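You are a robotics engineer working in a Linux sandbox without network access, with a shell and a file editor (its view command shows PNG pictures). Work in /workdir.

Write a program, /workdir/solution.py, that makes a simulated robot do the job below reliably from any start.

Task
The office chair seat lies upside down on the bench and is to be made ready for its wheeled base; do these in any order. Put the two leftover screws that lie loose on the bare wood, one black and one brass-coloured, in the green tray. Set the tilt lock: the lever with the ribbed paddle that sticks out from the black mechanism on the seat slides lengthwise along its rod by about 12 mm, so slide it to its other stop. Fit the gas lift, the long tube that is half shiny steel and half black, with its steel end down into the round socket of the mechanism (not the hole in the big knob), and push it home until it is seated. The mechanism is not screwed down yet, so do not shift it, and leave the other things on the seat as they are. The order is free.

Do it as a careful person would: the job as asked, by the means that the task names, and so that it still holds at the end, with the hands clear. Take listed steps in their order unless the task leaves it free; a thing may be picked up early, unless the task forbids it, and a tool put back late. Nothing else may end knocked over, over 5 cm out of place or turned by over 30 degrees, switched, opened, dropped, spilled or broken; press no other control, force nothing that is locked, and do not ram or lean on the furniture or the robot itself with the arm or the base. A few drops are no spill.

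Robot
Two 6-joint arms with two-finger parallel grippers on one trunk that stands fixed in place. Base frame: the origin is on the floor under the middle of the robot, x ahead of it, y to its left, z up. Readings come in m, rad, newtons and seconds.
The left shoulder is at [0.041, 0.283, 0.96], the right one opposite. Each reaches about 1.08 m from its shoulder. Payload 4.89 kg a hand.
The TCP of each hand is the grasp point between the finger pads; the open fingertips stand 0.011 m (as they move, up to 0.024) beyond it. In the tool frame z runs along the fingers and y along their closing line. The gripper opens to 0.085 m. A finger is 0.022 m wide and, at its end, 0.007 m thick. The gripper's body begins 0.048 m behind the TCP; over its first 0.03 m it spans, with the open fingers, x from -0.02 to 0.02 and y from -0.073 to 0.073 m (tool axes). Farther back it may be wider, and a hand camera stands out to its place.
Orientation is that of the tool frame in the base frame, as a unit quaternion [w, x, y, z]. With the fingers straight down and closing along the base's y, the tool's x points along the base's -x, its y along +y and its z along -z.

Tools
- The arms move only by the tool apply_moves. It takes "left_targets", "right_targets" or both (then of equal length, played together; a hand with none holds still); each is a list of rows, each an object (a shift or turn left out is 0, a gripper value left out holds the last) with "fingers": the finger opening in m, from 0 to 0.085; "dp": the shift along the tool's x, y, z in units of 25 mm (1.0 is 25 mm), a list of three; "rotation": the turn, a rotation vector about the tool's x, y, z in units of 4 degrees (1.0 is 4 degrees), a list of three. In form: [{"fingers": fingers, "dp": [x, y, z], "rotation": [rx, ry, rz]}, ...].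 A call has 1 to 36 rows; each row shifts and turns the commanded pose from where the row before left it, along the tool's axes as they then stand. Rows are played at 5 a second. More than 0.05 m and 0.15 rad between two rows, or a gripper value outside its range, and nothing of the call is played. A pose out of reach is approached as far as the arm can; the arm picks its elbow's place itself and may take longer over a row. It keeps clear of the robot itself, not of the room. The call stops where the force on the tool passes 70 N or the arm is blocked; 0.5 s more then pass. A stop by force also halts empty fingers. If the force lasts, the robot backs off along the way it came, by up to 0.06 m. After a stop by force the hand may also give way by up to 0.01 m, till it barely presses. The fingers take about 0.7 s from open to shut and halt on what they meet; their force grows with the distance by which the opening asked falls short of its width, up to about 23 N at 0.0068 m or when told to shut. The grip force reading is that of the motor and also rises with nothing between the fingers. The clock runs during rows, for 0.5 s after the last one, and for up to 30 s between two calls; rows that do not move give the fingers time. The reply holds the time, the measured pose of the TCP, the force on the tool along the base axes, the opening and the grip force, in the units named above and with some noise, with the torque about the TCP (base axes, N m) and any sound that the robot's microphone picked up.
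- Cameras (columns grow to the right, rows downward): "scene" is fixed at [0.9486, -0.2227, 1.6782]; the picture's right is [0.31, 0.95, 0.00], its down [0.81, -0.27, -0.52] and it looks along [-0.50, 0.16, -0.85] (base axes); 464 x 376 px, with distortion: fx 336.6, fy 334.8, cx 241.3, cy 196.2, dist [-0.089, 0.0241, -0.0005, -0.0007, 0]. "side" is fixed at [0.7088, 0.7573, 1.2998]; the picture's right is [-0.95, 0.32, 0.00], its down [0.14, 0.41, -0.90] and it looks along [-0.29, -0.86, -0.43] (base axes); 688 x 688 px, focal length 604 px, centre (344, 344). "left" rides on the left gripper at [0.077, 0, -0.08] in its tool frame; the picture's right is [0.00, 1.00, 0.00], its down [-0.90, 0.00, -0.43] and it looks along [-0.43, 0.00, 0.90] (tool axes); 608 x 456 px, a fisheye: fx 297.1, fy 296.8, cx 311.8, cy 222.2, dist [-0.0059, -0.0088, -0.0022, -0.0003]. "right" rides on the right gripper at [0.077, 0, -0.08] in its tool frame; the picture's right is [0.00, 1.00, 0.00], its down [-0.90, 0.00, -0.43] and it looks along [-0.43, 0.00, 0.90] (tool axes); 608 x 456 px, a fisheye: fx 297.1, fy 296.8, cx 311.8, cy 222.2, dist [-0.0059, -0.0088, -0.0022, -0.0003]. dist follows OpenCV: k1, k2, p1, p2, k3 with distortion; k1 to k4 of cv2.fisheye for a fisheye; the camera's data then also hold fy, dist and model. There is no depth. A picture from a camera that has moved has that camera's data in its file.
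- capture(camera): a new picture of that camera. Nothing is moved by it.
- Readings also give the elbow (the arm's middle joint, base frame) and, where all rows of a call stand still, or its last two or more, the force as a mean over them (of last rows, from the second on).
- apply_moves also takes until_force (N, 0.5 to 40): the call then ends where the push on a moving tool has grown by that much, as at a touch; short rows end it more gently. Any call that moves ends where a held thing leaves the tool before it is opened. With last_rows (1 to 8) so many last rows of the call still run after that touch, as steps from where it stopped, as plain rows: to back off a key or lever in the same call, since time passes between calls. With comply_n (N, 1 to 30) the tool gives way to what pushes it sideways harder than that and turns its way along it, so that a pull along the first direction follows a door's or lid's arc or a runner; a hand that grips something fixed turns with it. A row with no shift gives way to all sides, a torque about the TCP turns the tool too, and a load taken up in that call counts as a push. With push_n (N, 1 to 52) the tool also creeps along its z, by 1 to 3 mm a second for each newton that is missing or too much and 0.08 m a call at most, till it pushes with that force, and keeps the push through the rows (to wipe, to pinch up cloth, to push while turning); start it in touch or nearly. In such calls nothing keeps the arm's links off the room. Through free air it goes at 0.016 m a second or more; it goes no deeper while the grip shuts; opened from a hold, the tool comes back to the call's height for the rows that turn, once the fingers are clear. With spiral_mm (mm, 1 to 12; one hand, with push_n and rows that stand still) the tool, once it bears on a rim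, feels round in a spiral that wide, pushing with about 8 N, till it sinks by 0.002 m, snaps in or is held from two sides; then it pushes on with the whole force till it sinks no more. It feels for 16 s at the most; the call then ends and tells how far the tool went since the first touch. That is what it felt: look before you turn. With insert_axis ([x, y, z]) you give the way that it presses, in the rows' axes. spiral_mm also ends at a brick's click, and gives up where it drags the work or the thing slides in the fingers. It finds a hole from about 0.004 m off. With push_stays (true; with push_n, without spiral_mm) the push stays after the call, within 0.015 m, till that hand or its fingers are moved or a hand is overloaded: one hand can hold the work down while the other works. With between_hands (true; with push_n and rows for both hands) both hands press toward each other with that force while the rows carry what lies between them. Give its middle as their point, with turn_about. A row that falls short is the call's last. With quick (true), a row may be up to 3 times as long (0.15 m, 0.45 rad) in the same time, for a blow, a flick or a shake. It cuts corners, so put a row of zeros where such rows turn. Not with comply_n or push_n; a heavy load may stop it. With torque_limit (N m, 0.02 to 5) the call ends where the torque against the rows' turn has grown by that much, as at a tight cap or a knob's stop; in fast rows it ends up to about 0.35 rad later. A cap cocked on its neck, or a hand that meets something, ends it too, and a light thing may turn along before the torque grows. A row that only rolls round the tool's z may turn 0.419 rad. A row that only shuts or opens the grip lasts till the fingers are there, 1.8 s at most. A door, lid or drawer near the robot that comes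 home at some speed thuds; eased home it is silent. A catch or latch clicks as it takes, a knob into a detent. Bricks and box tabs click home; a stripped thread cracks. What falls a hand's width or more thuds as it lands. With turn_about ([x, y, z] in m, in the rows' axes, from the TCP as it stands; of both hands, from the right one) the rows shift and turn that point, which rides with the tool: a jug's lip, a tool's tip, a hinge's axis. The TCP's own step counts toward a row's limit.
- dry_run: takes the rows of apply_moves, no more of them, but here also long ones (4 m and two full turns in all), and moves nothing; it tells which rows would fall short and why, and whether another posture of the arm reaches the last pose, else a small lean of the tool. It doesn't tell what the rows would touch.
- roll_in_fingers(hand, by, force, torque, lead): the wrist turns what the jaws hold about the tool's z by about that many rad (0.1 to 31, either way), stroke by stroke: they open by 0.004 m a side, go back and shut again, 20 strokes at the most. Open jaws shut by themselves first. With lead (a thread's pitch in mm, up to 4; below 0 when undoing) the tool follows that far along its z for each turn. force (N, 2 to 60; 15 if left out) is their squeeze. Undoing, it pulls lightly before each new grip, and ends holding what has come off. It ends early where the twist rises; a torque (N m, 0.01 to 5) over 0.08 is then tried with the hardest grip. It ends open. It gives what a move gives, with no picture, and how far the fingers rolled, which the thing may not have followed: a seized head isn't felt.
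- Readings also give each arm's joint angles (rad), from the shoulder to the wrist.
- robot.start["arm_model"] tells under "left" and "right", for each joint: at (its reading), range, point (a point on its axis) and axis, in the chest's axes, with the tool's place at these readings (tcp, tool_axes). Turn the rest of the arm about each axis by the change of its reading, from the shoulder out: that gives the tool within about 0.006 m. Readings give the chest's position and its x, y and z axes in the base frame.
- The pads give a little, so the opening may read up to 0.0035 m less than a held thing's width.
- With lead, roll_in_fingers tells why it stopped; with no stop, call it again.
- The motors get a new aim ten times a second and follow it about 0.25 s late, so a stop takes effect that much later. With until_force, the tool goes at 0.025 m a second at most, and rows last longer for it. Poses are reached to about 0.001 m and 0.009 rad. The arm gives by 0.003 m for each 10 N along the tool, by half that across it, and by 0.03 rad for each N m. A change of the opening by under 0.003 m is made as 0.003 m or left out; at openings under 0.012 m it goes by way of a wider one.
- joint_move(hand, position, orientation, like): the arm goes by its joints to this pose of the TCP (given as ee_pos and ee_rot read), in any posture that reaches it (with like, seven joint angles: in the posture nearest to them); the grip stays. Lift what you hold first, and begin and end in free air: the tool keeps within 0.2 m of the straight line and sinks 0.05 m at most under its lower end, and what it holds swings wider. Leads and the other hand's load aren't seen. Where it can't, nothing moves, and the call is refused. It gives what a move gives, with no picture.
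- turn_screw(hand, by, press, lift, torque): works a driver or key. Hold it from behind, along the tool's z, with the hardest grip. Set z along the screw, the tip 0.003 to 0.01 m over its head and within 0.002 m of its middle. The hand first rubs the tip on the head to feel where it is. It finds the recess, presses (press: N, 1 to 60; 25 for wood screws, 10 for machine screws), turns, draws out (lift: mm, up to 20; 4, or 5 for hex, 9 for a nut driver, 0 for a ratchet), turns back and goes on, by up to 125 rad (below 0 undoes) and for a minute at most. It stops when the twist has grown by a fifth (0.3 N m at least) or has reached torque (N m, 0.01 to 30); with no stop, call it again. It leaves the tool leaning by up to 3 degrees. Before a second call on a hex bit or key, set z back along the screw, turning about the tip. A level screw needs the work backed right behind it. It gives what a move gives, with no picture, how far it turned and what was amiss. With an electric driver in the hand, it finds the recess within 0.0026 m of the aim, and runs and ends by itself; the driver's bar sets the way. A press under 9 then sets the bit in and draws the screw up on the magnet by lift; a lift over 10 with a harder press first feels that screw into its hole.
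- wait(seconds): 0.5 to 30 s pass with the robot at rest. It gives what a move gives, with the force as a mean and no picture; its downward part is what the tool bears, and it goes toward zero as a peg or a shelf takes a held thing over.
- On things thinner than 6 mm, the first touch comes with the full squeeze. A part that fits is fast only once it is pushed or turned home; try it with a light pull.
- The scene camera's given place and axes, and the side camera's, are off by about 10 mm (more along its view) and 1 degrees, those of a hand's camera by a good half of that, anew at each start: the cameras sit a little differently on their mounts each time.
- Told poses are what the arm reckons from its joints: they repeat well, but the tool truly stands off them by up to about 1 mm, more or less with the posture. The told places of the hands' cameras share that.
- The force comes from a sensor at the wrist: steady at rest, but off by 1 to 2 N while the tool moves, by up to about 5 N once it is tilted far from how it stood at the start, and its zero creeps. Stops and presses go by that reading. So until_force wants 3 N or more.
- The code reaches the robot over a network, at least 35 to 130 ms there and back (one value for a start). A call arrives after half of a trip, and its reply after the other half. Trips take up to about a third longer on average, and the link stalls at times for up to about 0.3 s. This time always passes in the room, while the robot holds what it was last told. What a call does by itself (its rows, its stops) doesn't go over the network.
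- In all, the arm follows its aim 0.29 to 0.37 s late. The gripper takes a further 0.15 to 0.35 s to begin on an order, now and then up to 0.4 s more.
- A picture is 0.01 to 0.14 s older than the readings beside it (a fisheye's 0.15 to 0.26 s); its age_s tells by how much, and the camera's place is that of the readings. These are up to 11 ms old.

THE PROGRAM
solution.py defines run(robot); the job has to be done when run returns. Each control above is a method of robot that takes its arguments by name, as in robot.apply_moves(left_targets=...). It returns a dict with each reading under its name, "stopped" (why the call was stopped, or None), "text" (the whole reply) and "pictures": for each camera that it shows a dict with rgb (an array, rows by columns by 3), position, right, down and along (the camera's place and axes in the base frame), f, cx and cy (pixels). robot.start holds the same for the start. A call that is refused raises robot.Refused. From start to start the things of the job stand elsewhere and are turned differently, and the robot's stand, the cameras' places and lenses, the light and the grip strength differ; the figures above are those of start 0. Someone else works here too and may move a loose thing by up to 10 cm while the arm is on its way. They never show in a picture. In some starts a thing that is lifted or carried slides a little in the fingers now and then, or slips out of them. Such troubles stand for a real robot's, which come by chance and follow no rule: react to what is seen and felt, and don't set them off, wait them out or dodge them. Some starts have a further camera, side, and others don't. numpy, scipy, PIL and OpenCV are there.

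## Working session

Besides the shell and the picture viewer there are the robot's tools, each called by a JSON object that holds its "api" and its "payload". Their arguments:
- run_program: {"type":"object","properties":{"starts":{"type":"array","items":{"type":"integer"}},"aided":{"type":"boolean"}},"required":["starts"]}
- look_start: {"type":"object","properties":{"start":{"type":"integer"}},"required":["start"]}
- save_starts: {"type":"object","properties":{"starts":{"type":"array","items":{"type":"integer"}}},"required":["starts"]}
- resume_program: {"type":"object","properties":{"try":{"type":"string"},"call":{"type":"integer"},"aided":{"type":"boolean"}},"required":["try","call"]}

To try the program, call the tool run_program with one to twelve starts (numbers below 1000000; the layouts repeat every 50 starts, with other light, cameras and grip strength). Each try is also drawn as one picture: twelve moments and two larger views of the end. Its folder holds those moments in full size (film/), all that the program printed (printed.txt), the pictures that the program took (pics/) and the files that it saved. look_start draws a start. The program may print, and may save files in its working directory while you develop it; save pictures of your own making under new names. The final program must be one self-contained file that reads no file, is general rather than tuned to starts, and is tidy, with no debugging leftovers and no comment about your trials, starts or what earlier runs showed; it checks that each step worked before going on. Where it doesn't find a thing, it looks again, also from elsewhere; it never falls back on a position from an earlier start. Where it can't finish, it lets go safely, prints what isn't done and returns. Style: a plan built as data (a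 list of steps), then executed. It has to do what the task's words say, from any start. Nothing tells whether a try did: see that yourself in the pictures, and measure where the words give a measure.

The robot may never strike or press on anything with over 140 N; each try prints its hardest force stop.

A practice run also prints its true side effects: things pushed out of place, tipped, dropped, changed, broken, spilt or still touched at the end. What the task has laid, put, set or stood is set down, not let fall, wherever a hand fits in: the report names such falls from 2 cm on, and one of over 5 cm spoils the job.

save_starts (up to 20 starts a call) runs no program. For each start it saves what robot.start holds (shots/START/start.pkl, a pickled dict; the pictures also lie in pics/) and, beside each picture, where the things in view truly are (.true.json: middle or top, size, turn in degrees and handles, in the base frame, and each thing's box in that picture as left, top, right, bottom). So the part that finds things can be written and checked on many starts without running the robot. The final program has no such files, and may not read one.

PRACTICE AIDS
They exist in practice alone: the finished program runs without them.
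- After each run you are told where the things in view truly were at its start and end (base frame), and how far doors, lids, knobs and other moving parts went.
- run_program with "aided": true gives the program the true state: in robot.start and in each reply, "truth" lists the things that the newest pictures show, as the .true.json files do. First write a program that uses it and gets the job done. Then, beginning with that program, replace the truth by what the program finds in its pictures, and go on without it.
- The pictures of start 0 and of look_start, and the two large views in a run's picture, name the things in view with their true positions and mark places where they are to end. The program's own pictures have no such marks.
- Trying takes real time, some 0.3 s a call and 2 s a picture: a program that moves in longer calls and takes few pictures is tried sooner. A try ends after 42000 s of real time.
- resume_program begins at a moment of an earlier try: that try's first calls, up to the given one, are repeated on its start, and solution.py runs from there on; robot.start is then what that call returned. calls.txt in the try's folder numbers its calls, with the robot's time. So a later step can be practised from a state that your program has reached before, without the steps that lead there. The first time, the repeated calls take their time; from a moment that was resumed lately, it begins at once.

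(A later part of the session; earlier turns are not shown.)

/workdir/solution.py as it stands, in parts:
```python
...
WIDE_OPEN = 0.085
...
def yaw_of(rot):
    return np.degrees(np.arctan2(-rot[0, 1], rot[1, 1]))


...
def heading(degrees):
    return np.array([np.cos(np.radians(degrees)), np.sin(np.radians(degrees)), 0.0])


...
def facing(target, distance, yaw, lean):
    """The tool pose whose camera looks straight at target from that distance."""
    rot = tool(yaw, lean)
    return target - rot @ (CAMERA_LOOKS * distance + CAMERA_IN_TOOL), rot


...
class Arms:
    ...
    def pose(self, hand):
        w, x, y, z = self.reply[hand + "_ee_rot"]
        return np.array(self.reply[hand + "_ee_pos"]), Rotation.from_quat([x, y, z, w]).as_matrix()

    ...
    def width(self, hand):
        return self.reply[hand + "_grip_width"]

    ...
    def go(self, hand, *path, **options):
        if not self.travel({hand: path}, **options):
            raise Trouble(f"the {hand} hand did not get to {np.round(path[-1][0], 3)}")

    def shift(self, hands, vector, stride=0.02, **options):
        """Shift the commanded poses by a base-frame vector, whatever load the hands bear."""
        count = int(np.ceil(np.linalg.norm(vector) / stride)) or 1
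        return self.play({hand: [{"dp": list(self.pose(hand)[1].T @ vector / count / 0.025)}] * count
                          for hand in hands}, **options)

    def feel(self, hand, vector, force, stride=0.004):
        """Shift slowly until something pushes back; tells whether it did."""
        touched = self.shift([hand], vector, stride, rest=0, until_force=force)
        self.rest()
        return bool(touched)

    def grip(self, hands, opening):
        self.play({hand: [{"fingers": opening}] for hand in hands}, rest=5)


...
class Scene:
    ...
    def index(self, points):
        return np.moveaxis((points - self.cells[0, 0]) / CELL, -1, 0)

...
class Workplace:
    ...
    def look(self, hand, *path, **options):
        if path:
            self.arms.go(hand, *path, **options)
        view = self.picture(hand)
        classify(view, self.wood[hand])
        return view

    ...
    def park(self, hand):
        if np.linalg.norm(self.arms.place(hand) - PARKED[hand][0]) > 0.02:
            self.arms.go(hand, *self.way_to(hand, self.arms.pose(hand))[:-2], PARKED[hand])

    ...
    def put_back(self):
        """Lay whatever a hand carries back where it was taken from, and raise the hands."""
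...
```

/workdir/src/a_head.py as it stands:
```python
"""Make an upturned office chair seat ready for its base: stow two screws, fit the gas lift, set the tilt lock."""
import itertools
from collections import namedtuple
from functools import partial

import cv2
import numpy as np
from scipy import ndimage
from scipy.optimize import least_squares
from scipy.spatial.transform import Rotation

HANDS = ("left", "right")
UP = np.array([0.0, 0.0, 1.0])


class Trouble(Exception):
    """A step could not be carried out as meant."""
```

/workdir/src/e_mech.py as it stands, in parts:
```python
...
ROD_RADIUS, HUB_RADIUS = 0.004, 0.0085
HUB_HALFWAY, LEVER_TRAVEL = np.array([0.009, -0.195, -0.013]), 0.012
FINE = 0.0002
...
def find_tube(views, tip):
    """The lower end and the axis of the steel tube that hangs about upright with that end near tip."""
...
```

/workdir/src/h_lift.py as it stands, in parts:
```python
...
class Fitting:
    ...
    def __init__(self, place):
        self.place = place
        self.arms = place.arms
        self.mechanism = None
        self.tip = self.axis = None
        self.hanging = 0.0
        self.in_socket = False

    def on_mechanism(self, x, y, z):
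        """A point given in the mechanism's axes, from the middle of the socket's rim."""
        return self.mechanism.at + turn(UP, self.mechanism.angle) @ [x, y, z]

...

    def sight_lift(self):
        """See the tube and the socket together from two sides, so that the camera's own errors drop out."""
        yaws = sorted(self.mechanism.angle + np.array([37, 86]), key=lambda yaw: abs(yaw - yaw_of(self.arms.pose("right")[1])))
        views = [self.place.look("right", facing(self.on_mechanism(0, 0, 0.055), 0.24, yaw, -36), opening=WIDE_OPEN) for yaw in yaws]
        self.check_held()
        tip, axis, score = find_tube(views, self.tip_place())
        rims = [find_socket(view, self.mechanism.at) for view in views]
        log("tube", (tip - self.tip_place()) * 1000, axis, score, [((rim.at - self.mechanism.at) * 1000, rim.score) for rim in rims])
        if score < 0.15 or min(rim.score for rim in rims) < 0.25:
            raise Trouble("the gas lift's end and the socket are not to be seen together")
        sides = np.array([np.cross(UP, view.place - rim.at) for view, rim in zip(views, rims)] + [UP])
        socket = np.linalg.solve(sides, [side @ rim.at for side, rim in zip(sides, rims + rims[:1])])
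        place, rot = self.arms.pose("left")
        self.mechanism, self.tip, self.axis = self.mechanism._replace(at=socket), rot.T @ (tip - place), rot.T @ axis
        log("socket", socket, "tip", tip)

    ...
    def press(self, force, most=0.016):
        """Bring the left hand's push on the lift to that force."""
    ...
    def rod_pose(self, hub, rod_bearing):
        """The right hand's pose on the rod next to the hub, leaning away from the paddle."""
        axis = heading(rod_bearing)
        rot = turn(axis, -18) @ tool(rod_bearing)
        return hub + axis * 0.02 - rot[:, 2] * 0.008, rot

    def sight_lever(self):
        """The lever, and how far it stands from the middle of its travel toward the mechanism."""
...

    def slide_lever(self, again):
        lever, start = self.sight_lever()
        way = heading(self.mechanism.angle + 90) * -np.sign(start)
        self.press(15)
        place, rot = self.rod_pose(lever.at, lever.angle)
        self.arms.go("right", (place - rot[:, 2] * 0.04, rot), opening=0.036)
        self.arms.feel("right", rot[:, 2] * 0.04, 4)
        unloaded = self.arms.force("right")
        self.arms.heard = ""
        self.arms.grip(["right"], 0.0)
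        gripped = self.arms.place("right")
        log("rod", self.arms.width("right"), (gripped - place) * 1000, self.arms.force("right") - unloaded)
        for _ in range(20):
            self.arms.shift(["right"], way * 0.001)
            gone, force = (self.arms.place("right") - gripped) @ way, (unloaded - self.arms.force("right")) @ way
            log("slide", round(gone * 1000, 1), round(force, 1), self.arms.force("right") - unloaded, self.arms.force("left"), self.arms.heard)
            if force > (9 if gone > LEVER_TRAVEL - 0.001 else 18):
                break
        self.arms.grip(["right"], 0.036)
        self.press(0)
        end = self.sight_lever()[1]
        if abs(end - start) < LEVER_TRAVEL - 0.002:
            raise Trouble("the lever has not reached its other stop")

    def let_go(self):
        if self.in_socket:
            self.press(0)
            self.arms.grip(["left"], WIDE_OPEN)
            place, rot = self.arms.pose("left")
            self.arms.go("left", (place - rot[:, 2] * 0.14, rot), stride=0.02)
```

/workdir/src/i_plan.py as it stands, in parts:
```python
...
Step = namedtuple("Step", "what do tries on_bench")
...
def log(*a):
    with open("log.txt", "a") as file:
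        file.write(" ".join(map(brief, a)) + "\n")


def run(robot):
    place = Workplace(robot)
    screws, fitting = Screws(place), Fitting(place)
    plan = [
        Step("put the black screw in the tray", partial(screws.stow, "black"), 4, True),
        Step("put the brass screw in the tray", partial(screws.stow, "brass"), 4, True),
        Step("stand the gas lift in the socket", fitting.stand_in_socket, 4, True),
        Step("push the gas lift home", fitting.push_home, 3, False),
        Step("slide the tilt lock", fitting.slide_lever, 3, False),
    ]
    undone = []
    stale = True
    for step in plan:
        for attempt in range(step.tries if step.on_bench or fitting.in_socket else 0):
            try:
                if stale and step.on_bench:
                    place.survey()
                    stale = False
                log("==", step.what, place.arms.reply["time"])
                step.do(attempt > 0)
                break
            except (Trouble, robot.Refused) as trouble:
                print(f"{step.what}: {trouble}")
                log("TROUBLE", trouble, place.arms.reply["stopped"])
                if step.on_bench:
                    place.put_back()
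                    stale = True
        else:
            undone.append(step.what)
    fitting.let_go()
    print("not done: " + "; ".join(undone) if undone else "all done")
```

```bash
cd /workdir
python3 - <<'E'
p='/workdir/src/e_mech.py'; s=open(p).read()
s=s.replace("np.array([0.009, -0.195, -0.013])","np.array([0.01, -0.1965, -0.0125])")
open(p,'w').write(s)
p='/workdir/src/h_lift.py'; s=open(p).read()
s=s.replace('''        self.in_socket = False

''','''        self.in_socket = False
        self.lever_start = None

''',1)
a=s.index('    def slide_lever'); 
s=s[:a]+'''    def slide_lever(self, again):
        lever, before = self.sight_lever()
        if self.lever_start is None:
            self.lever_start = before
        sign = -np.sign(self.lever_start)
        way, left_to_go = sign * heading(self.mechanism.angle + 90), LEVER_TRAVEL - sign * (before - self.lever_start)
        self.press(15)
        place, rot = self.rod_pose(lever.at, lever.angle)
        self.arms.go("right", (place - rot[:, 2] * 0.04, rot), opening=0.036)
        self.arms.feel("right", rot[:, 2] * 0.04, 4)
        unloaded = self.arms.force("right")
        self.arms.heard = ""
        self.arms.grip(["right"], 0.0)
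        gripped = self.arms.place("right")
        log("rod", self.arms.width("right"), (gripped - place) * 1000, self.arms.force("right") - unloaded)
        for _ in range(24 if abs(self.arms.width("right") - 2 * ROD_RADIUS) < 0.004 else 0):
            self.arms.shift(["right"], way * 0.001)
            gone, force = (self.arms.place("right") - gripped) @ way, (unloaded - self.arms.force("right")) @ way
            log("slide", round(gone * 1000, 1), round(force, 1), self.arms.force("right") - unloaded, self.arms.force("left"), self.arms.heard)
            if force > (6 if gone > left_to_go - 0.002 else 18):
                break
        self.arms.grip(["right"], 0.036)
        self.press(0)
        if sign * (self.sight_lever()[1] - self.lever_start) < LEVER_TRAVEL - 0.002:
            raise Trouble("the lever has not reached its other stop")

    def let_go(self, again):
        """Take the left hand off the lift, and see that the lift stays plumb."""
        if self.arms.width("left") < WIDE_OPEN - 0.01:
            self.press(0)
            self.arms.grip(["left"], WIDE_OPEN)
            place, rot = self.arms.pose("left")
            self.arms.go("left", (place - rot[:, 2] * 0.14, rot), stride=0.02)
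        _, axis, score = find_tube(self.socket_views(), self.mechanism.at)
        log("standing", axis, score)
        self.place.park("right")
        if np.linalg.norm(axis[:2]) > np.radians(2.5):
            raise Trouble("the gas lift leans")


'''
s=s.replace('''    def sight_lift(self):
        """See the tube and the socket together from two sides, so that the camera's own errors drop out."""
        yaws = sorted(self.mechanism.angle + np.array([37, 86]), key=lambda yaw: abs(yaw - yaw_of(self.arms.pose("right")[1])))
        views = [self.place.look("right", facing(self.on_mechanism(0, 0, 0.055), 0.24, yaw, -36), opening=WIDE_OPEN) for yaw in yaws]
''','''    def socket_views(self):
        yaws = sorted(self.mechanism.angle + np.array([37, 86]), key=lambda yaw: abs(yaw - yaw_of(self.arms.pose("right")[1])))
        return [self.place.look("right", facing(self.on_mechanism(0, 0, 0.055), 0.24, yaw, -36), opening=WIDE_OPEN) for yaw in yaws]

    def sight_lift(self):
        """See the tube and the socket together from two sides, so that the camera's own errors drop out."""
        views = self.socket_views()
''')
open(p,'w').write(s)
p='/workdir/src/i_plan.py'; s=open(p).read()
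s=s.replace('''fitting.slide_lever, 3, False),
''','''fitting.slide_lever, 3, False),
        Step("leave the gas lift standing", fitting.let_go, 2, False),
''').replace("    fitting.let_go()\n","")
s=s.replace('''                    place.put_back()
                    stale = True''','''                    with suppress(Trouble, robot.Refused):
                        place.put_back()
                    stale = True''')
open(p,'w').write(s)
p='/workdir/src/a_head.py'; s=open(p).read()
s=s.replace("from functools import partial\n","from contextlib import suppress\nfrom functools import partial\n")
open(p,'w').write(s)
E
cat src/*.py > solution.py; python3 -c "import ast;ast.parse(open('/workdir/solution.py').read())"
cat > dev/sumlog.sh <<'E'
#!/bin/bash
# usage: sumlog.sh RUNNUM
for d in /workdir/runs/$1_start*; do python3 - $d <<'P'
import sys,re
d=sys.argv[1]; L=open(d+'/log.txt').read().splitlines()
g=lambda k:[l for l in L if l.startswith(k)]
last=lambda l:re.findall(r'[-\d.e]+(?=\))',l)
out=[d.split('start')[1]]
out.append('surv%d'%len(g('scene')))
out.append('close '+','.join(l.split(') [')[0].split()[-1][:4] for l in g('close')))
out.append('tray '+','.join(l.split(') [')[0].split()[-1][:4] for l in g('tray')))
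out.append('in '+','.join(l.split()[-1][:4] for l in g('in tray')))
out.append('tube '+';'.join(l[5:].split(' ((')[0] for l in g('tube')))
out.append('ent '+','.join(l.split('] ')[1].split()[-1] for l in g('entered')))
out.append('push%d'%len(g('push'))+' snap' *any('snap' in l for l in L)+' pull '+','.join(l.split()[1] for l in g('pulled')))
s=[float(l.split()[2]) for l in g('slide')]
out.append('brk %.1f'%max(s[:7]) if s else '')
out.append('lev '+','.join(l.split('[')[-1].split()[1] for l in g('lever')))
out.append(';'.join(g('standing')))
print(' | '.join(out))
for l in g('TROUBLE'): print('     ',l[:200])
P
done
E
chmod +x dev/sumlog.sh; dev/sumlog.sh 025
```

```text
11 | surv1 | close 0.82,0.85 | tray 0.53,0.32 | in 0.86,0.79 | tube [0.0402 1.42 2.5] [0.0028 -0.0077 1] 0.4816 | ent -31.26 | push0 snap pull -15.97 | brk 6.8 | lev -6.565,6.223 | 
29 | surv1 | close 0.85,0.90 | tray 0.50,0.74 | in 0.86,0.81 | tube [0.9256 1.965 2] [-0.0077 -0.0094 0.9999] 0.4522 | ent -30.1 | push0 snap pull -14.02 | brk 6.6 | lev -7.631,5.429 | 
3 | surv1 | close 0.87,0.86 | tray 0.66,0.54 | in 0.88,0.83 | tube [2.587 -0.0303 4.499] [-0.01 0.0009 0.9999] 0.4774 | ent -30.98 | push0 snap pull -13.6 | brk 6.2 | lev -7.683,4.936 | 
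9 | surv1 | close 0.88,0.82 | tray 0.62,0.63 | in 0.89,0.75 | tube [1.435 1.652 2.5] [-0.0022 -0.0014 1] 0.3994 | ent -30.47 | push0 snap pull -13.67 | brk 6.3 | lev -7.829,4.746 | 
```

{"api": "run_program", "payload": {"starts": [1,2,4,5,6,7,8,10]}}

```text
start 1: the program ran to its end; ended at 321 s after 165 calls; force stops 0; side effects: none; picture: runs/026_start1/film.png
truly, at the start (base frame, m): extra long blackened cross-head screw middle [0.415, -0.035, 0.754], turned -90.0 degrees; green parts tray middle [0.283, -0.118, 0.762], turned -13.0 degrees; brass-coloured cross-head screw middle [0.434, 0.139, 0.764], turned -128.0 degrees; tilt housing middle [0.782, -0.053, 0.856], turned to -0.0 degrees (shut 0.0, open 14.0); cross-head screw middle [0.615, -0.265, 0.815], turned -90.0 degrees; scrap of clear wrapping film middle [0.566, -0.225, 0.83], its own corners [[0.546, -0.188, 0.825], [0.536, -0.257, 0.825], [0.585, -0.259, 0.825], [0.594, -0.201, 0.825]], 87% lying open; cross-head screw middle [0.749, -0.274, 0.815], turned -90.0 degrees; height lever middle [0.824, -0.265, 0.87], turned to -0.0 degrees (shut 0.0, open 25.0); black screwdriver middle [0.643, -0.17, 0.838], turned -147.0 degrees; left front armrest thread middle [0.575, 0.15, 0.79], slid to -0.0 (shut 0.0, open 0.0); tilt tension knob middle [0.74, -0.047, 0.911], turned to 360.0 degrees (shut 0.0, open 1080.0); cross-head screw middle [0.708, 0.14, 0.815], turned -90.0 degrees; long cross-head screw middle [0.656, -0.008, 0.829], turned -37.0 degrees; gas lift middle [0.485, 0.266, 0.775], turned 90.0 degrees; cross-head screw middle [0.654, -0.031, 0.829], turned -62.0 degrees; cross-head screw middle [0.665, -0.037, 0.829], turned -78.0 degrees
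truly, at the end (base frame, m): extra long blackened cross-head screw middle [0.264, -0.113, 0.758], turned -48.0 degrees; green parts tray middle [0.283, -0.118, 0.762], turned -13.0 degrees; brass-coloured cross-head screw middle [0.307, -0.123, 0.759], turned -108.0 degrees; tilt lock slide of the height lever middle [0.843, 0.002, 0.861], slid to 0.012 (shut 0.0, open 0.012); tilt housing middle [0.782, -0.053, 0.856], turned to -0.0 degrees (shut 0.0, open 14.0); gas lift sleeve middle [0.819, -0.053, 1.136], turned to 0.1 degrees (shut 0.0, open 360.0); sliding end of the gas lift middle [0.819, -0.053, 1.186], slid to 0.001 (shut 0.0, open 0.085); gas lift middle [0.819, -0.053, 0.992], turned 63.0 degrees; tilt tension knob middle [0.74, -0.046, 0.911], turned to 360.0 degrees (shut 0.0, open 1080.0); cross-head screw middle [0.754, 0.042, 0.829], turned 18.0 degrees; cross-head screw middle [0.758, 0.063, 0.829], turned 62.0 degrees; cross-head screw middle [0.772, 0.04, 0.829], turned -11.0 degrees; long cross-head screw middle [0.656, -0.008, 0.829], turned -37.0 degrees; extra long cross-head screw middle [0.786, 0.033, 0.829], turned -18.0 degrees; cross-head screw middle [0.664, -0.037, 0.829], turned -77.0 degrees; cross-head screw middle [0.654, -0.031, 0.829], turned -62.0 degrees
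truly, parts that move: tilt housing turns from 0 (shut) to 14 (open) degrees: -0 at the start, -0 to -0 on the way, -0 at the end; height lever turns from 0 (shut) to 25 (open) degrees: -0 at the start, -0 to -0 on the way, -0 at the end; left front armrest thread slides from 0 (shut) to 0 (open) mm: -0 at the start, -0 to -0 on the way, -0 at the end; tilt tension knob turns from 0 (shut) to 1080 (open) degrees: 360 at the start, 360 to 360 on the way, 360 at the end; gas lift sleeve turns from 0 (shut) to 360 (open) degrees: 0 at the start, 0 to 0.1 on the way, 0.1 at the end; sliding end of the gas lift slides from 0 (shut) to 85 (open) mm: 0.5 at the start, 0.4 to 1.1 on the way, 1 at the end; right rear armrest thread slides from 0 (shut) to 0 (open) mm: -0 at the start, -0 to -0 on the way, -0 at the end; rear right plate thread slides from 0 (shut) to 0 (open) mm: -0 at the start, -0 to -0 on the way, -0 at the end
put the brass screw in the tray: the brass screw is not to be seen in the tray
all done

start 2: the program ran to its end; ended at 268 s after 138 calls; force stops 0; side effects: none; picture: runs/026_start2/film.png
truly, at the start (base frame, m): extra long blackened cross-head screw middle [0.515, -0.035, 0.754], turned -90.0 degrees; green parts tray middle [0.335, -0.119, 0.762], turned 105.0 degrees; brass-coloured cross-head screw middle [0.538, 0.224, 0.764], turned -10.0 degrees; tilt housing middle [0.882, -0.053, 0.856], turned to -0.0 degrees (shut 0.0, open 14.0); scrap of clear wrapping film middle [0.666, -0.225, 0.83], its own corners [[0.646, -0.188, 0.825], [0.636, -0.257, 0.825], [0.685, -0.259, 0.825], [0.694, -0.201, 0.825]], 87% lying open; cross-head screw middle [0.715, -0.265, 0.815], turned -90.0 degrees; black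 screwdriver middle [0.743, -0.17, 0.838], turned -147.0 degrees; gas lift middle [0.585, 0.266, 0.775], turned 90.0 degrees; height lever middle [0.924, -0.265, 0.87], turned to -0.0 degrees (shut 0.0, open 25.0); tilt tension knob middle [0.84, -0.047, 0.911], turned to 360.0 degrees (shut 0.0, open 1080.0); gas lift sleeve middle [0.729, 0.266, 0.775], turned to 0.0 degrees (shut 0.0, open 360.0); washer middle [0.769, -0.049, 0.826], turned -90.0 degrees; cross-head screw middle [0.765, -0.037, 0.829], turned -78.0 degrees; cross-head screw middle [0.754, -0.031, 0.829], turned -62.0 degrees; cross-head screw middle [0.808, 0.14, 0.815], turned -90.0 degrees
truly, at the end (base frame, m): extra long blackened cross-head screw middle [0.331, -0.099, 0.758], turned -93.0 degrees; green parts tray middle [0.335, -0.119, 0.762], turned 105.0 degrees; brass-coloured cross-head screw middle [0.334, -0.133, 0.759], turned 16.0 degrees; tilt lock slide of the height lever middle [0.942, 0.002, 0.861], slid to 0.012 (shut 0.0, open 0.012); tilt housing middle [0.881, -0.053, 0.856], turned to -0.0 degrees (shut 0.0, open 14.0); gas lift sleeve middle [0.919, -0.053, 1.136], turned to 0.3 degrees (shut 0.0, open 360.0); sliding end of the gas lift middle [0.919, -0.053, 1.186], slid to 0.001 (shut 0.0, open 0.085); gas lift middle [0.919, -0.053, 0.992], turned 63.0 degrees; tilt tension knob middle [0.839, -0.046, 0.911], turned to 360.0 degrees (shut 0.0, open 1080.0); cross-head screw middle [0.854, 0.042, 0.829], turned 18.0 degrees; cross-head screw middle [0.858, 0.063, 0.829], turned 62.0 degrees; long cross-head screw middle [0.756, -0.008, 0.829], turned -37.0 degrees; cross-head screw middle [0.872, 0.04, 0.829], turned -11.0 degrees; cross-head screw middle [0.764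, -0.037, 0.829], turned -78.0 degrees; extra long cross-head screw middle [0.886, 0.032, 0.829], turned -18.0 degrees; cross-head screw middle [0.754, -0.031, 0.829], turned -62.0 degrees
truly, parts that move: tilt housing turns from 0 (shut) to 14 (open) degrees: -0 at the start, -0 to -0 on the way, -0 at the end; height lever turns from 0 (shut) to 25 (open) degrees: -0 at the start, -0 to -0 on the way, -0 at the end; tilt tension knob turns from 0 (shut) to 1080 (open) degrees: 360 at the start, 360 to 360 on the way, 360 at the end; gas lift sleeve turns from 0 (shut) to 360 (open) degrees: 0 at the start, 0 to 0.3 on the way, 0.3 at the end; gas lift release pin slides from 0 (shut) to 7 (open) mm: -0 at the start, -0 to -0 on the way, -0 at the end; left front armrest thread slides from 0 (shut) to 0 (open) mm: -0 at the start, -0 to -0 on the way, -0 at the end; right bench drawer slides from 0 (shut) to 330 (open) mm: 0 at the start, 0 to 0 on the way, 0 at the end; tilt lock slide of the height lever slides from 0 (shut) to 12 (open) mm: 0 at the start, 0 to 12 on the way, 12 at the end
all done

start 4: the program ran to its end; ended at 347 s after 182 calls; force stops 0; side effects: none; picture: runs/026_start4/film.png
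truly, at the start (base frame, m): extra long blackened cross-head screw middle [0.465, -0.035, 0.754], turned -90.0 degrees; green parts tray middle [0.355, -0.235, 0.762], turned -107.0 degrees; brass-coloured cross-head screw middle [0.486, 0.034, 0.764], turned -101.0 degrees; tilt housing middle [0.832, -0.053, 0.856], turned to -0.0 degrees (shut 0.0, open 14.0); scrap of clear wrapping film middle [0.616, -0.225, 0.83], its own corners [[0.596, -0.188, 0.825], [0.586, -0.257, 0.825], [0.635, -0.259, 0.825], [0.644, -0.201, 0.825]], 87% lying open; cross-head screw middle [0.665, -0.265, 0.815], turned -90.0 degrees; gas lift middle [0.535, 0.266, 0.775], turned 90.0 degrees; gas lift release pin middle [0.386, 0.266, 0.775], slid to -0.0 (shut 0.0, open 0.007); gas lift sleeve middle [0.679, 0.266, 0.775], turned to 0.0 degrees (shut 0.0, open 360.0); cross-head screw middle [0.758, 0.14, 0.815], turned -90.0 degrees; black screwdriver middle [0.693, -0.17, 0.838], turned -147.0 degrees; long cross-head screw middle [0.706, -0.008, 0.829], turned -37.0 degrees; cross-head screw middle [0.704, -0.031, 0.829], turned -62.0 degrees; tilt tension knob middle [0.79, -0.047, 0.911], turned to 360.0 degrees (shut 0.0, open 1080.0); cross-head screw middle [0.715, -0.037, 0.829], turned -78.0 degrees; height lever middle [0.874, -0.265, 0.87], turned to -0.0 degrees (shut 0.0, open 25.0)
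truly, at the end (base frame, m): extra long blackened cross-head screw middle [0.362, -0.217, 0.758], turned -93.0 degrees; green parts tray middle [0.355, -0.235, 0.762], turned -107.0 degrees; brass-coloured cross-head screw middle [0.354, -0.255, 0.759], turned -111.0 degrees; tilt lock slide of the height lever middle [0.893, 0.001, 0.861], slid to 0.012 (shut 0.0, open 0.012); tilt housing middle [0.832, -0.053, 0.856], turned to -0.0 degrees (shut 0.0, open 14.0); gas lift sleeve middle [0.87, -0.054, 1.136], turned to 0.1 degrees (shut 0.0, open 360.0); sliding end of the gas lift middle [0.87, -0.054, 1.186], slid to 0.001 (shut 0.0, open 0.085); gas lift middle [0.87, -0.054, 0.992], turned 63.0 degrees; tilt tension knob middle [0.79, -0.046, 0.911], turned to 360.0 degrees (shut 0.0, open 1080.0); cross-head screw middle [0.804, 0.042, 0.829], turned 18.0 degrees; cross-head screw middle [0.808, 0.063, 0.829], turned 62.0 degrees; long cross-head screw middle [0.706, -0.008, 0.829], turned -37.0 degrees; cross-head screw middle [0.822, 0.04, 0.829], turned -11.0 degrees; cross-head screw middle [0.714, -0.037, 0.829], turned -77.0 degrees; extra long cross-head screw middle [0.836, 0.033, 0.829], turned -18.0 degrees; cross-head screw middle [0.704, -0.031, 0.829], turned -62.0 degrees
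truly, parts that move: tilt housing turns from 0 (shut) to 14 (open) degrees: -0 at the start, -0 to -0 on the way, -0 at the end; gas lift release pin slides from 0 (shut) to 7 (open) mm: -0 at the start, -0 to 1 on the way, -0 at the end; gas lift sleeve turns from 0 (shut) to 360 (open) degrees: 0 at the start, 0 to 0.2 on the way, 0.1 at the end; tilt tension knob turns from 0 (shut) to 1080 (open) degrees: 360 at the start, 360 to 360 on the way, 360 at the end; height lever turns from 0 (shut) to 25 (open) degrees: -0 at the start, -0 to -0 on the way, -0 at the end; left front armrest thread slides from 0 (shut) to 0 (open) mm: -0 at the start, -0 to -0 on the way, -0 at the end; tilt lock slide of the height lever slides from 0 (shut) to 12 (open) mm: 0 at the start, 0 to 12 on the way, 12 at the end; right bench drawer slides from 0 (shut) to 330 (open) mm: 0 at the start, 0 to 0 on the way, 0 at the end
put the black screw in the tray: the right hand did not get to [ 0.362 -0.216  0.811]
all done

start 5: the program ran to its end; ended at 353 s after 183 calls; force stops 0; side effects: none; picture: runs/026_start5/film.png
truly, at the start (base frame, m): extra long blackened cross-head screw middle [0.465, -0.035, 0.754], turned -90.0 degrees; green parts tray middle [0.327, -0.025, 0.762], turned -176.0 degrees; brass-coloured cross-head screw middle [0.526, -0.051, 0.764], turned 29.0 degrees; tilt housing middle [0.832, -0.053, 0.856], turned to -0.0 degrees (shut 0.0, open 14.0); scrap of clear wrapping film middle [0.616, -0.225, 0.83], its own corners [[0.596, -0.188, 0.825], [0.586, -0.257, 0.825], [0.635, -0.259, 0.825], [0.644, -0.201, 0.825]], 87% lying open; gas lift middle [0.535, 0.266, 0.775], turned 90.0 degrees; long cross-head screw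 middle [0.706, -0.008, 0.829], turned -37.0 degrees; cross-head screw middle [0.665, -0.265, 0.815], turned -90.0 degrees; cross-head screw middle [0.758, 0.14, 0.815], turned -90.0 degrees; cross-head screw middle [0.704, -0.031, 0.829], turned -62.0 degrees; tilt tension knob middle [0.79, -0.047, 0.911], turned to 360.0 degrees (shut 0.0, open 1080.0); cross-head screw middle [0.715, -0.037, 0.829], turned -78.0 degrees; gas lift sleeve middle [0.679, 0.266, 0.775], turned to 0.0 degrees (shut 0.0, open 360.0); washer middle [0.719, -0.049, 0.826], turned -90.0 degrees; cross-head screw middle [0.809, 0.063, 0.829], turned 62.0 degrees; cross-head screw middle [0.804, 0.042, 0.829], turned 18.0 degrees
truly, at the end (base frame, m): extra long blackened cross-head screw middle [0.349, -0.025, 0.758], turned -93.0 degrees; green parts tray middle [0.327, -0.026, 0.762], turned -176.0 degrees; brass-coloured cross-head screw middle [0.312, -0.03, 0.758], turned -62.0 degrees; tilt housing middle [0.832, -0.053, 0.856], turned to -0.0 degrees (shut 0.0, open 14.0); gas lift sleeve middle [0.869, -0.053, 1.136], turned to -0.1 degrees (shut 0.0, open 360.0); sliding end of the gas lift middle [0.869, -0.053, 1.186], slid to 0.0009 (shut 0.0, open 0.085); gas lift middle [0.869, -0.053, 0.992], turned 63.0 degrees; tilt tension knob middle [0.79, -0.046, 0.911], turned to 360.0 degrees (shut 0.0, open 1080.0); cross-head screw middle [0.804, 0.042, 0.829], turned 18.0 degrees; cross-head screw middle [0.808, 0.063, 0.829], turned 62.0 degrees; cross-head screw middle [0.822, 0.04, 0.829], turned -11.0 degrees; long cross-head screw middle [0.706, -0.008, 0.829], turned -37.0 degrees; extra long cross-head screw middle [0.837, 0.033, 0.829], turned -18.0 degrees; cross-head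 screw middle [0.715, -0.037, 0.829], turned -78.0 degrees; cross-head screw middle [0.704, -0.031, 0.829], turned -62.0 degrees; cross-head screw middle [0.857, 0.029, 0.829], turned -17.0 degrees
truly, parts that move: tilt housing turns from 0 (shut) to 14 (open) degrees: -0 at the start, -0 to -0 on the way, -0 at the end; tilt tension knob turns from 0 (shut) to 1080 (open) degrees: 360 at the start, 360 to 360 on the way, 360 at the end; gas lift sleeve turns from 0 (shut) to 360 (open) degrees: 0 at the start, -0.1 to 0 on the way, -0.1 at the end; left front armrest thread slides from 0 (shut) to 0 (open) mm: -0 at the start, -0 to -0 on the way, -0 at the end; height lever turns from 0 (shut) to 25 (open) degrees: -0 at the start, -0 to -0 on the way, -0 at the end; gas lift release pin slides from 0 (shut) to 7 (open) mm: -0 at the start, -0 to -0 on the way, -0 at the end; right bench drawer slides from 0 (shut) to 330 (open) mm: 0 at the start, 0 to 0 on the way, 0 at the end; tilt lock slide of the height lever slides from 0 (shut) to 12 (open) mm: 0 at the start, 0 to 0 on the way, 0 at the end
put the brass screw in the tray: the right hand did not get to [ 0.317 -0.029  0.826]
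all done

start 6: the program ran to its end; ended at 268 s after 137 calls; force stops 0; side effects: none; picture: runs/026_start6/film.png
truly, at the start (base frame, m): extra long blackened cross-head screw middle [0.465, 0.015, 0.754], turned -90.0 degrees; green parts tray middle [0.418, -0.071, 0.762], turned -176.0 degrees; brass-coloured cross-head screw middle [0.316, 0.173, 0.764], turned 178.0 degrees; tilt housing middle [0.832, -0.003, 0.856], turned to -0.0 degrees (shut 0.0, open 14.0); scrap of clear wrapping film middle [0.616, -0.175, 0.83], its own corners [[0.596, -0.138, 0.825], [0.586, -0.207, 0.825], [0.635, -0.209, 0.825], [0.644, -0.151, 0.825]], 87% lying open; cross-head screw middle [0.665, -0.215, 0.815], turned -90.0 degrees; black screwdriver middle [0.693, -0.12, 0.838], turned -147.0 degrees; cross-head screw middle [0.799, -0.224, 0.815], turned -90.0 degrees; height lever middle [0.874, -0.215, 0.87], turned to -0.0 degrees (shut 0.0, open 25.0); left front armrest thread middle [0.625, 0.2, 0.79], slid to -0.0 (shut 0.0, open 0.0); gas lift middle [0.535, 0.316, 0.775], turned 90.0 degrees; tilt tension knob middle [0.79, 0.003, 0.911], turned to 360.0 degrees (shut 0.0, open 1080.0); washer middle [0.719, 0.001, 0.826], turned -90.0 degrees; gas lift sleeve middle [0.679, 0.316, 0.775], turned to 0.0 degrees (shut 0.0, open 360.0); cross-head screw middle [0.758, 0.19, 0.815], turned -90.0 degrees; cross-head screw middle [0.715, 0.013, 0.829], turned -78.0 degrees
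truly, at the end (base frame, m): extra long blackened cross-head screw middle [0.439, -0.071, 0.758], turned -92.0 degrees; green parts tray middle [0.418, -0.071, 0.762], turned -176.0 degrees; brass-coloured cross-head screw middle [0.382, -0.066, 0.759], turned -108.0 degrees; tilt lock slide of the height lever middle [0.893, 0.052, 0.861], slid to 0.012 (shut 0.0, open 0.012); tilt housing middle [0.832, -0.003, 0.856], turned to -0.0 degrees (shut 0.0, open 14.0); gas lift sleeve middle [0.87, -0.003, 1.136], turned to -0.1 degrees (shut 0.0, open 360.0); sliding end of the gas lift middle [0.87, -0.003, 1.186], slid to 0.001 (shut 0.0, open 0.085); gas lift middle [0.87, -0.003, 0.992], turned 63.0 degrees; tilt tension knob middle [0.79, 0.004, 0.911], turned to 360.0 degrees (shut 0.0, open 1080.0); cross-head screw middle [0.804, 0.092, 0.829], turned 18.0 degrees; cross-head screw middle [0.808, 0.113, 0.829], turned 62.0 degrees; cross-head screw middle [0.822, 0.09, 0.829], turned -11.0 degrees; long cross-head screw middle [0.706, 0.042, 0.829], turned -37.0 degrees; extra long cross-head screw middle [0.837, 0.082, 0.829], turned -18.0 degrees; cross-head screw middle [0.715, 0.013, 0.829], turned -77.0 degrees; cross-head screw middle [0.704, 0.019, 0.829], turned -62.0 degrees
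truly, parts that move: tilt housing turns from 0 (shut) to 14 (open) degrees: -0 at the start, -0 to -0 on the way, -0 at the end; height lever turns from 0 (shut) to 25 (open) degrees: -0 at the start, -0 to -0 on the way, -0 at the end; left front armrest thread slides from 0 (shut) to 0 (open) mm: -0 at the start, -0 to -0 on the way, -0 at the end; tilt tension knob turns from 0 (shut) to 1080 (open) degrees: 360 at the start, 360 to 360 on the way, 360 at the end; gas lift sleeve turns from 0 (shut) to 360 (open) degrees: 0 at the start, -0.1 to 0 on the way, -0.1 at the end; right rear armrest thread slides from 0 (shut) to 0 (open) mm: -0 at the start, -0 to -0 on the way, -0 at the end; gas lift release pin slides from 0 (shut) to 7 (open) mm: -0 at the start, -0 to -0 on the way, -0 at the end; right bench drawer slides from 0 (shut) to 330 (open) mm: 0 at the start, 0 to 0 on the way, 0 at the end
all done

start 7: the program ran to its end; ended at 280 s after 144 calls; force stops 0; side effects: none; picture: runs/026_start7/film.png
truly, at the start (base frame, m): extra long blackened cross-head screw middle [0.415, -0.035, 0.754], turned -90.0 degrees; green parts tray middle [0.319, -0.203, 0.762], turned -74.0 degrees; brass-coloured cross-head screw middle [0.382, 0.048, 0.764], turned -109.0 degrees; tilt housing middle [0.782, -0.053, 0.856], turned to -0.0 degrees (shut 0.0, open 14.0); scrap of clear wrapping film middle [0.566, -0.225, 0.83], its own corners [[0.546, -0.188, 0.825], [0.536, -0.256, 0.825], [0.585, -0.259, 0.825], [0.594, -0.2, 0.825]], 87% lying open; cross-head screw middle [0.615, -0.265, 0.815], turned -90.0 degrees; cross-head screw middle [0.708, 0.14, 0.815], turned -90.0 degrees; long cross-head screw middle [0.656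, -0.008, 0.829], turned -37.0 degrees; tilt tension knob middle [0.74, -0.046, 0.911], turned to 360.0 degrees (shut 0.0, open 1080.0); cross-head screw middle [0.654, -0.031, 0.829], turned -62.0 degrees; gas lift middle [0.485, 0.266, 0.775], turned 90.0 degrees; cross-head screw middle [0.665, -0.037, 0.829], turned -77.0 degrees; gas lift sleeve middle [0.629, 0.266, 0.775], turned to 0.0 degrees (shut 0.0, open 360.0); black screwdriver middle [0.643, -0.17, 0.838], turned -147.0 degrees; cross-head screw middle [0.759, 0.063, 0.829], turned 62.0 degrees; cross-head screw middle [0.754, 0.042, 0.829], turned 18.0 degrees
truly, at the end (base frame, m): extra long blackened cross-head screw middle [0.314, -0.184, 0.758], turned -93.0 degrees; green parts tray middle [0.319, -0.203, 0.762], turned -74.0 degrees; brass-coloured cross-head screw middle [0.329, -0.222, 0.759], turned -80.0 degrees; tilt lock slide of the height lever middle [0.843, 0.003, 0.861], slid to 0.012 (shut 0.0, open 0.012); tilt housing middle [0.781, -0.052, 0.856], turned to -0.0 degrees (shut 0.0, open 14.0); gas lift sleeve middle [0.819, -0.052, 1.136], turned to -0.0 degrees (shut 0.0, open 360.0); sliding end of the gas lift middle [0.819, -0.052, 1.186], slid to 0.001 (shut 0.0, open 0.085); gas lift middle [0.819, -0.052, 0.992], turned 63.0 degrees; tilt tension knob middle [0.739, -0.046, 0.911], turned to 360.0 degrees (shut 0.0, open 1080.0); cross-head screw middle [0.754, 0.042, 0.829], turned 18.0 degrees; cross-head screw middle [0.758, 0.063, 0.829], turned 62.0 degrees; cross-head screw middle [0.772, 0.04, 0.829], turned -11.0 degrees; long cross-head screw middle [0.656, -0.008, 0.829], turned -37.0 degrees; extra long cross-head screw middle [0.787, 0.033, 0.829], turned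 -18.0 degrees; cross-head screw middle [0.665, -0.037, 0.829], turned -77.0 degrees; cross-head screw middle [0.654, -0.031, 0.829], turned -62.0 degrees
truly, parts that move: tilt housing turns from 0 (shut) to 14 (open) degrees: -0 at the start, -0 to -0 on the way, -0 at the end; tilt tension knob turns from 0 (shut) to 1080 (open) degrees: 360 at the start, 360 to 360 on the way, 360 at the end; gas lift sleeve turns from 0 (shut) to 360 (open) degrees: 0 at the start, -0.1 to 0 on the way, -0 at the end; height lever turns from 0 (shut) to 25 (open) degrees: -0 at the start, -0 to -0 on the way, -0 at the end; left front armrest thread slides from 0 (shut) to 0 (open) mm: -0 at the start, -0 to -0 on the way, -0 at the end; right rear armrest thread slides from 0 (shut) to 0 (open) mm: -0 at the start, -0 to -0 on the way, -0 at the end; gas lift release pin slides from 0 (shut) to 7 (open) mm: -0 at the start, -0 to -0 on the way, -0 at the end; front right plate thread slides from 0 (shut) to 0 (open) mm: -0 at the start, -0 to -0 on the way, -0 at the end
all done

start 8: the program ran to its end; ended at 405 s after 199 calls; force stops 0; side effects: none; picture: runs/026_start8/film.png
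truly, at the start (base frame, m): extra long blackened cross-head screw middle [0.415, -0.085, 0.754], turned -90.0 degrees; green parts tray middle [0.301, -0.273, 0.762], turned -65.0 degrees; brass-coloured cross-head screw middle [0.339, 0.144, 0.764], turned 158.0 degrees; tilt housing middle [0.782, -0.103, 0.856], turned to -0.0 degrees (shut 0.0, open 14.0); scrap of clear wrapping film middle [0.566, -0.275, 0.83], its own corners [[0.546, -0.238, 0.825], [0.536, -0.307, 0.825], [0.585, -0.309, 0.825], [0.594, -0.251, 0.825]], 87% lying open; black screwdriver middle [0.643, -0.22, 0.838], turned -147.0 degrees; cross-head screw middle [0.615, -0.315, 0.815], turned -90.0 degrees; tilt tension knob middle [0.74, -0.097, 0.911], turned to 360.0 degrees (shut 0.0, open 1080.0); cross-head screw middle [0.708, 0.09, 0.815], turned -90.0 degrees; washer middle [0.669, -0.099, 0.826], turned -90.0 degrees; cross-head screw middle [0.654, -0.081, 0.829], turned -62.0 degrees; cross-head screw middle [0.665, -0.087, 0.829], turned -78.0 degrees; long cross-head screw middle [0.656, -0.058, 0.829], turned -37.0 degrees; gas lift middle [0.485, 0.216, 0.775], turned 90.0 degrees; gas lift sleeve middle [0.629, 0.216, 0.775], turned to 0.0 degrees (shut 0.0, open 360.0); cross-head screw middle [0.759, 0.013, 0.829], turned 62.0 degrees
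truly, at the end (base frame, m): extra long blackened cross-head screw middle [0.294, -0.254, 0.758], turned -93.0 degrees; green parts tray middle [0.301, -0.273, 0.762], turned -65.0 degrees; brass-coloured cross-head screw middle [0.313, -0.29, 0.758], turned 129.0 degrees; tilt housing middle [0.781, -0.103, 0.856], turned to -0.0 degrees (shut 0.0, open 14.0); gas lift sleeve middle [0.819, -0.104, 1.136], turned to 0.1 degrees (shut 0.0, open 360.0); sliding end of the gas lift middle [0.819, -0.104, 1.186], slid to 0.001 (shut 0.0, open 0.085); gas lift middle [0.819, -0.104, 0.992], turned 154.0 degrees; tilt tension knob middle [0.739, -0.097, 0.911], turned to 360.0 degrees (shut 0.0, open 1080.0); cross-head screw middle [0.754, -0.008, 0.829], turned 18.0 degrees; long cross-head screw middle [0.656, -0.058, 0.829], turned -37.0 degrees; cross-head screw middle [0.758, 0.013, 0.829], turned 62.0 degrees; cross-head screw middle [0.772, -0.01, 0.829], turned -11.0 degrees; cross-head screw middle [0.664, -0.087, 0.829], turned -77.0 degrees; cross-head screw middle [0.654, -0.081, 0.829], turned -62.0 degrees; extra long cross-head screw middle [0.786, -0.018, 0.829], turned -18.0 degrees; washer middle [0.669, -0.099, 0.826], turned -90.0 degrees
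truly, parts that move: tilt housing turns from 0 (shut) to 14 (open) degrees: -0 at the start, -0 to -0 on the way, -0 at the end; tilt tension knob turns from 0 (shut) to 1080 (open) degrees: 360 at the start, 360 to 360 on the way, 360 at the end; gas lift sleeve turns from 0 (shut) to 360 (open) degrees: 0 at the start, -0.1 to 0.1 on the way, 0.1 at the end; sliding end of the gas lift slides from 0 (shut) to 85 (open) mm: 0.5 at the start, 0.4 to 1.1 on the way, 1 at the end; height lever turns from 0 (shut) to 25 (open) degrees: -0 at the start, -0 to -0 on the way, -0 at the end; left front armrest thread slides from 0 (shut) to 0 (open) mm: -0 at the start, -0 to -0 on the way, -0 at the end; front right plate thread slides from 0 (shut) to 0 (open) mm: -0 at the start, -0 to -0 on the way, -0 at the end; gas lift release pin slides from 0 (shut) to 7 (open) mm: -0 at the start, -0 to -0 on the way, -0 at the end
stand the gas lift in the socket: the left hand did not get to [0.562 0.215 0.875]
stand the gas lift in the socket: the left hand did not get to [0.55  0.206 0.875]
all done

start 10: the program ran to its end; ended at 268 s after 138 calls; force stops 0; side effects: none; picture: runs/026_start10/film.png
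truly, at the start (base frame, m): extra long blackened cross-head screw middle [0.465, -0.085, 0.754], turned -90.0 degrees; green parts tray middle [0.303, -0.258, 0.762], turned 124.0 degrees; brass-coloured cross-head screw middle [0.319, 0.137, 0.764], turned -111.0 degrees; tilt housing middle [0.832, -0.103, 0.856], turned to -0.0 degrees (shut 0.0, open 14.0); scrap of clear wrapping film middle [0.616, -0.275, 0.83], its own corners [[0.596, -0.238, 0.825], [0.586, -0.307, 0.825], [0.635, -0.309, 0.825], [0.644, -0.251, 0.825]], 87% lying open; cross-head screw middle [0.665, -0.315, 0.815], turned -90.0 degrees; black screwdriver middle [0.693, -0.22, 0.838], turned -147.0 degrees; cross-head screw middle [0.799, -0.324, 0.815], turned -90.0 degrees; height lever middle [0.874, -0.315, 0.87], turned to -0.0 degrees (shut 0.0, open 25.0); left front armrest thread middle [0.625, 0.1, 0.79], slid to -0.0 (shut 0.0, open 0.0); gas lift middle [0.535, 0.216, 0.775], turned 90.0 degrees; tilt tension knob middle [0.79, -0.097, 0.911], turned to 360.0 degrees (shut 0.0, open 1080.0); cross-head screw middle [0.758, 0.09, 0.815], turned -90.0 degrees; washer middle [0.719, -0.099, 0.826], turned -90.0 degrees; gas lift sleeve middle [0.679, 0.216, 0.775], turned to 0.0 degrees (shut 0.0, open 360.0); cross-head screw middle [0.715, -0.087, 0.829], turned -78.0 degrees
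truly, at the end (base frame, m): extra long blackened cross-head screw middle [0.292, -0.24, 0.758], turned -78.0 degrees; green parts tray middle [0.303, -0.258, 0.762], turned 124.0 degrees; brass-coloured cross-head screw middle [0.319, -0.276, 0.759], turned -75.0 degrees; tilt housing middle [0.831, -0.103, 0.856], turned to -0.0 degrees (shut 0.0, open 14.0); gas lift sleeve middle [0.869, -0.103, 1.136], turned to 0.1 degrees (shut 0.0, open 360.0); gas lift middle [0.869, -0.103, 0.992], turned 64.0 degrees; tilt tension knob middle [0.789, -0.096, 0.911], turned to 360.0 degrees (shut 0.0, open 1080.0); cross-head screw middle [0.804, -0.008, 0.829], turned 18.0 degrees; cross-head screw middle [0.808, 0.013, 0.829], turned 62.0 degrees; long cross-head screw middle [0.706, -0.058, 0.829], turned -37.0 degrees; cross-head screw middle [0.822, -0.01, 0.829], turned -11.0 degrees; cross-head screw middle [0.715, -0.087, 0.829], turned -78.0 degrees; cross-head screw middle [0.704, -0.081, 0.829], turned -62.0 degrees; extra long cross-head screw middle [0.837, -0.018, 0.829], turned -18.0 degrees; cross-head screw middle [0.857, -0.021, 0.829], turned -17.0 degrees; washer middle [0.719, -0.099, 0.826], turned -90.0 degrees
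truly, parts that move: tilt housing turns from 0 (shut) to 14 (open) degrees: -0 at the start, -0 to -0 on the way, -0 at the end; height lever turns from 0 (shut) to 25 (open) degrees: -0 at the start, -0 to -0 on the way, -0 at the end; left front armrest thread slides from 0 (shut) to 0 (open) mm: -0 at the start, -0 to -0 on the way, -0 at the end; tilt tension knob turns from 0 (shut) to 1080 (open) degrees: 360 at the start, 360 to 360 on the way, 360 at the end; gas lift sleeve turns from 0 (shut) to 360 (open) degrees: 0 at the start, 0 to 0.1 on the way, 0.1 at the end; front right plate thread slides from 0 (shut) to 0 (open) mm: -0 at the start, -0 to -0 on the way, -0 at the end; gas lift release pin slides from 0 (shut) to 7 (open) mm: -0 at the start, -0 to -0 on the way, -0 at the end; right bench drawer slides from 0 (shut) to 330 (open) mm: 0 at the start, 0 to 0 on the way, 0 at the end
all done
```

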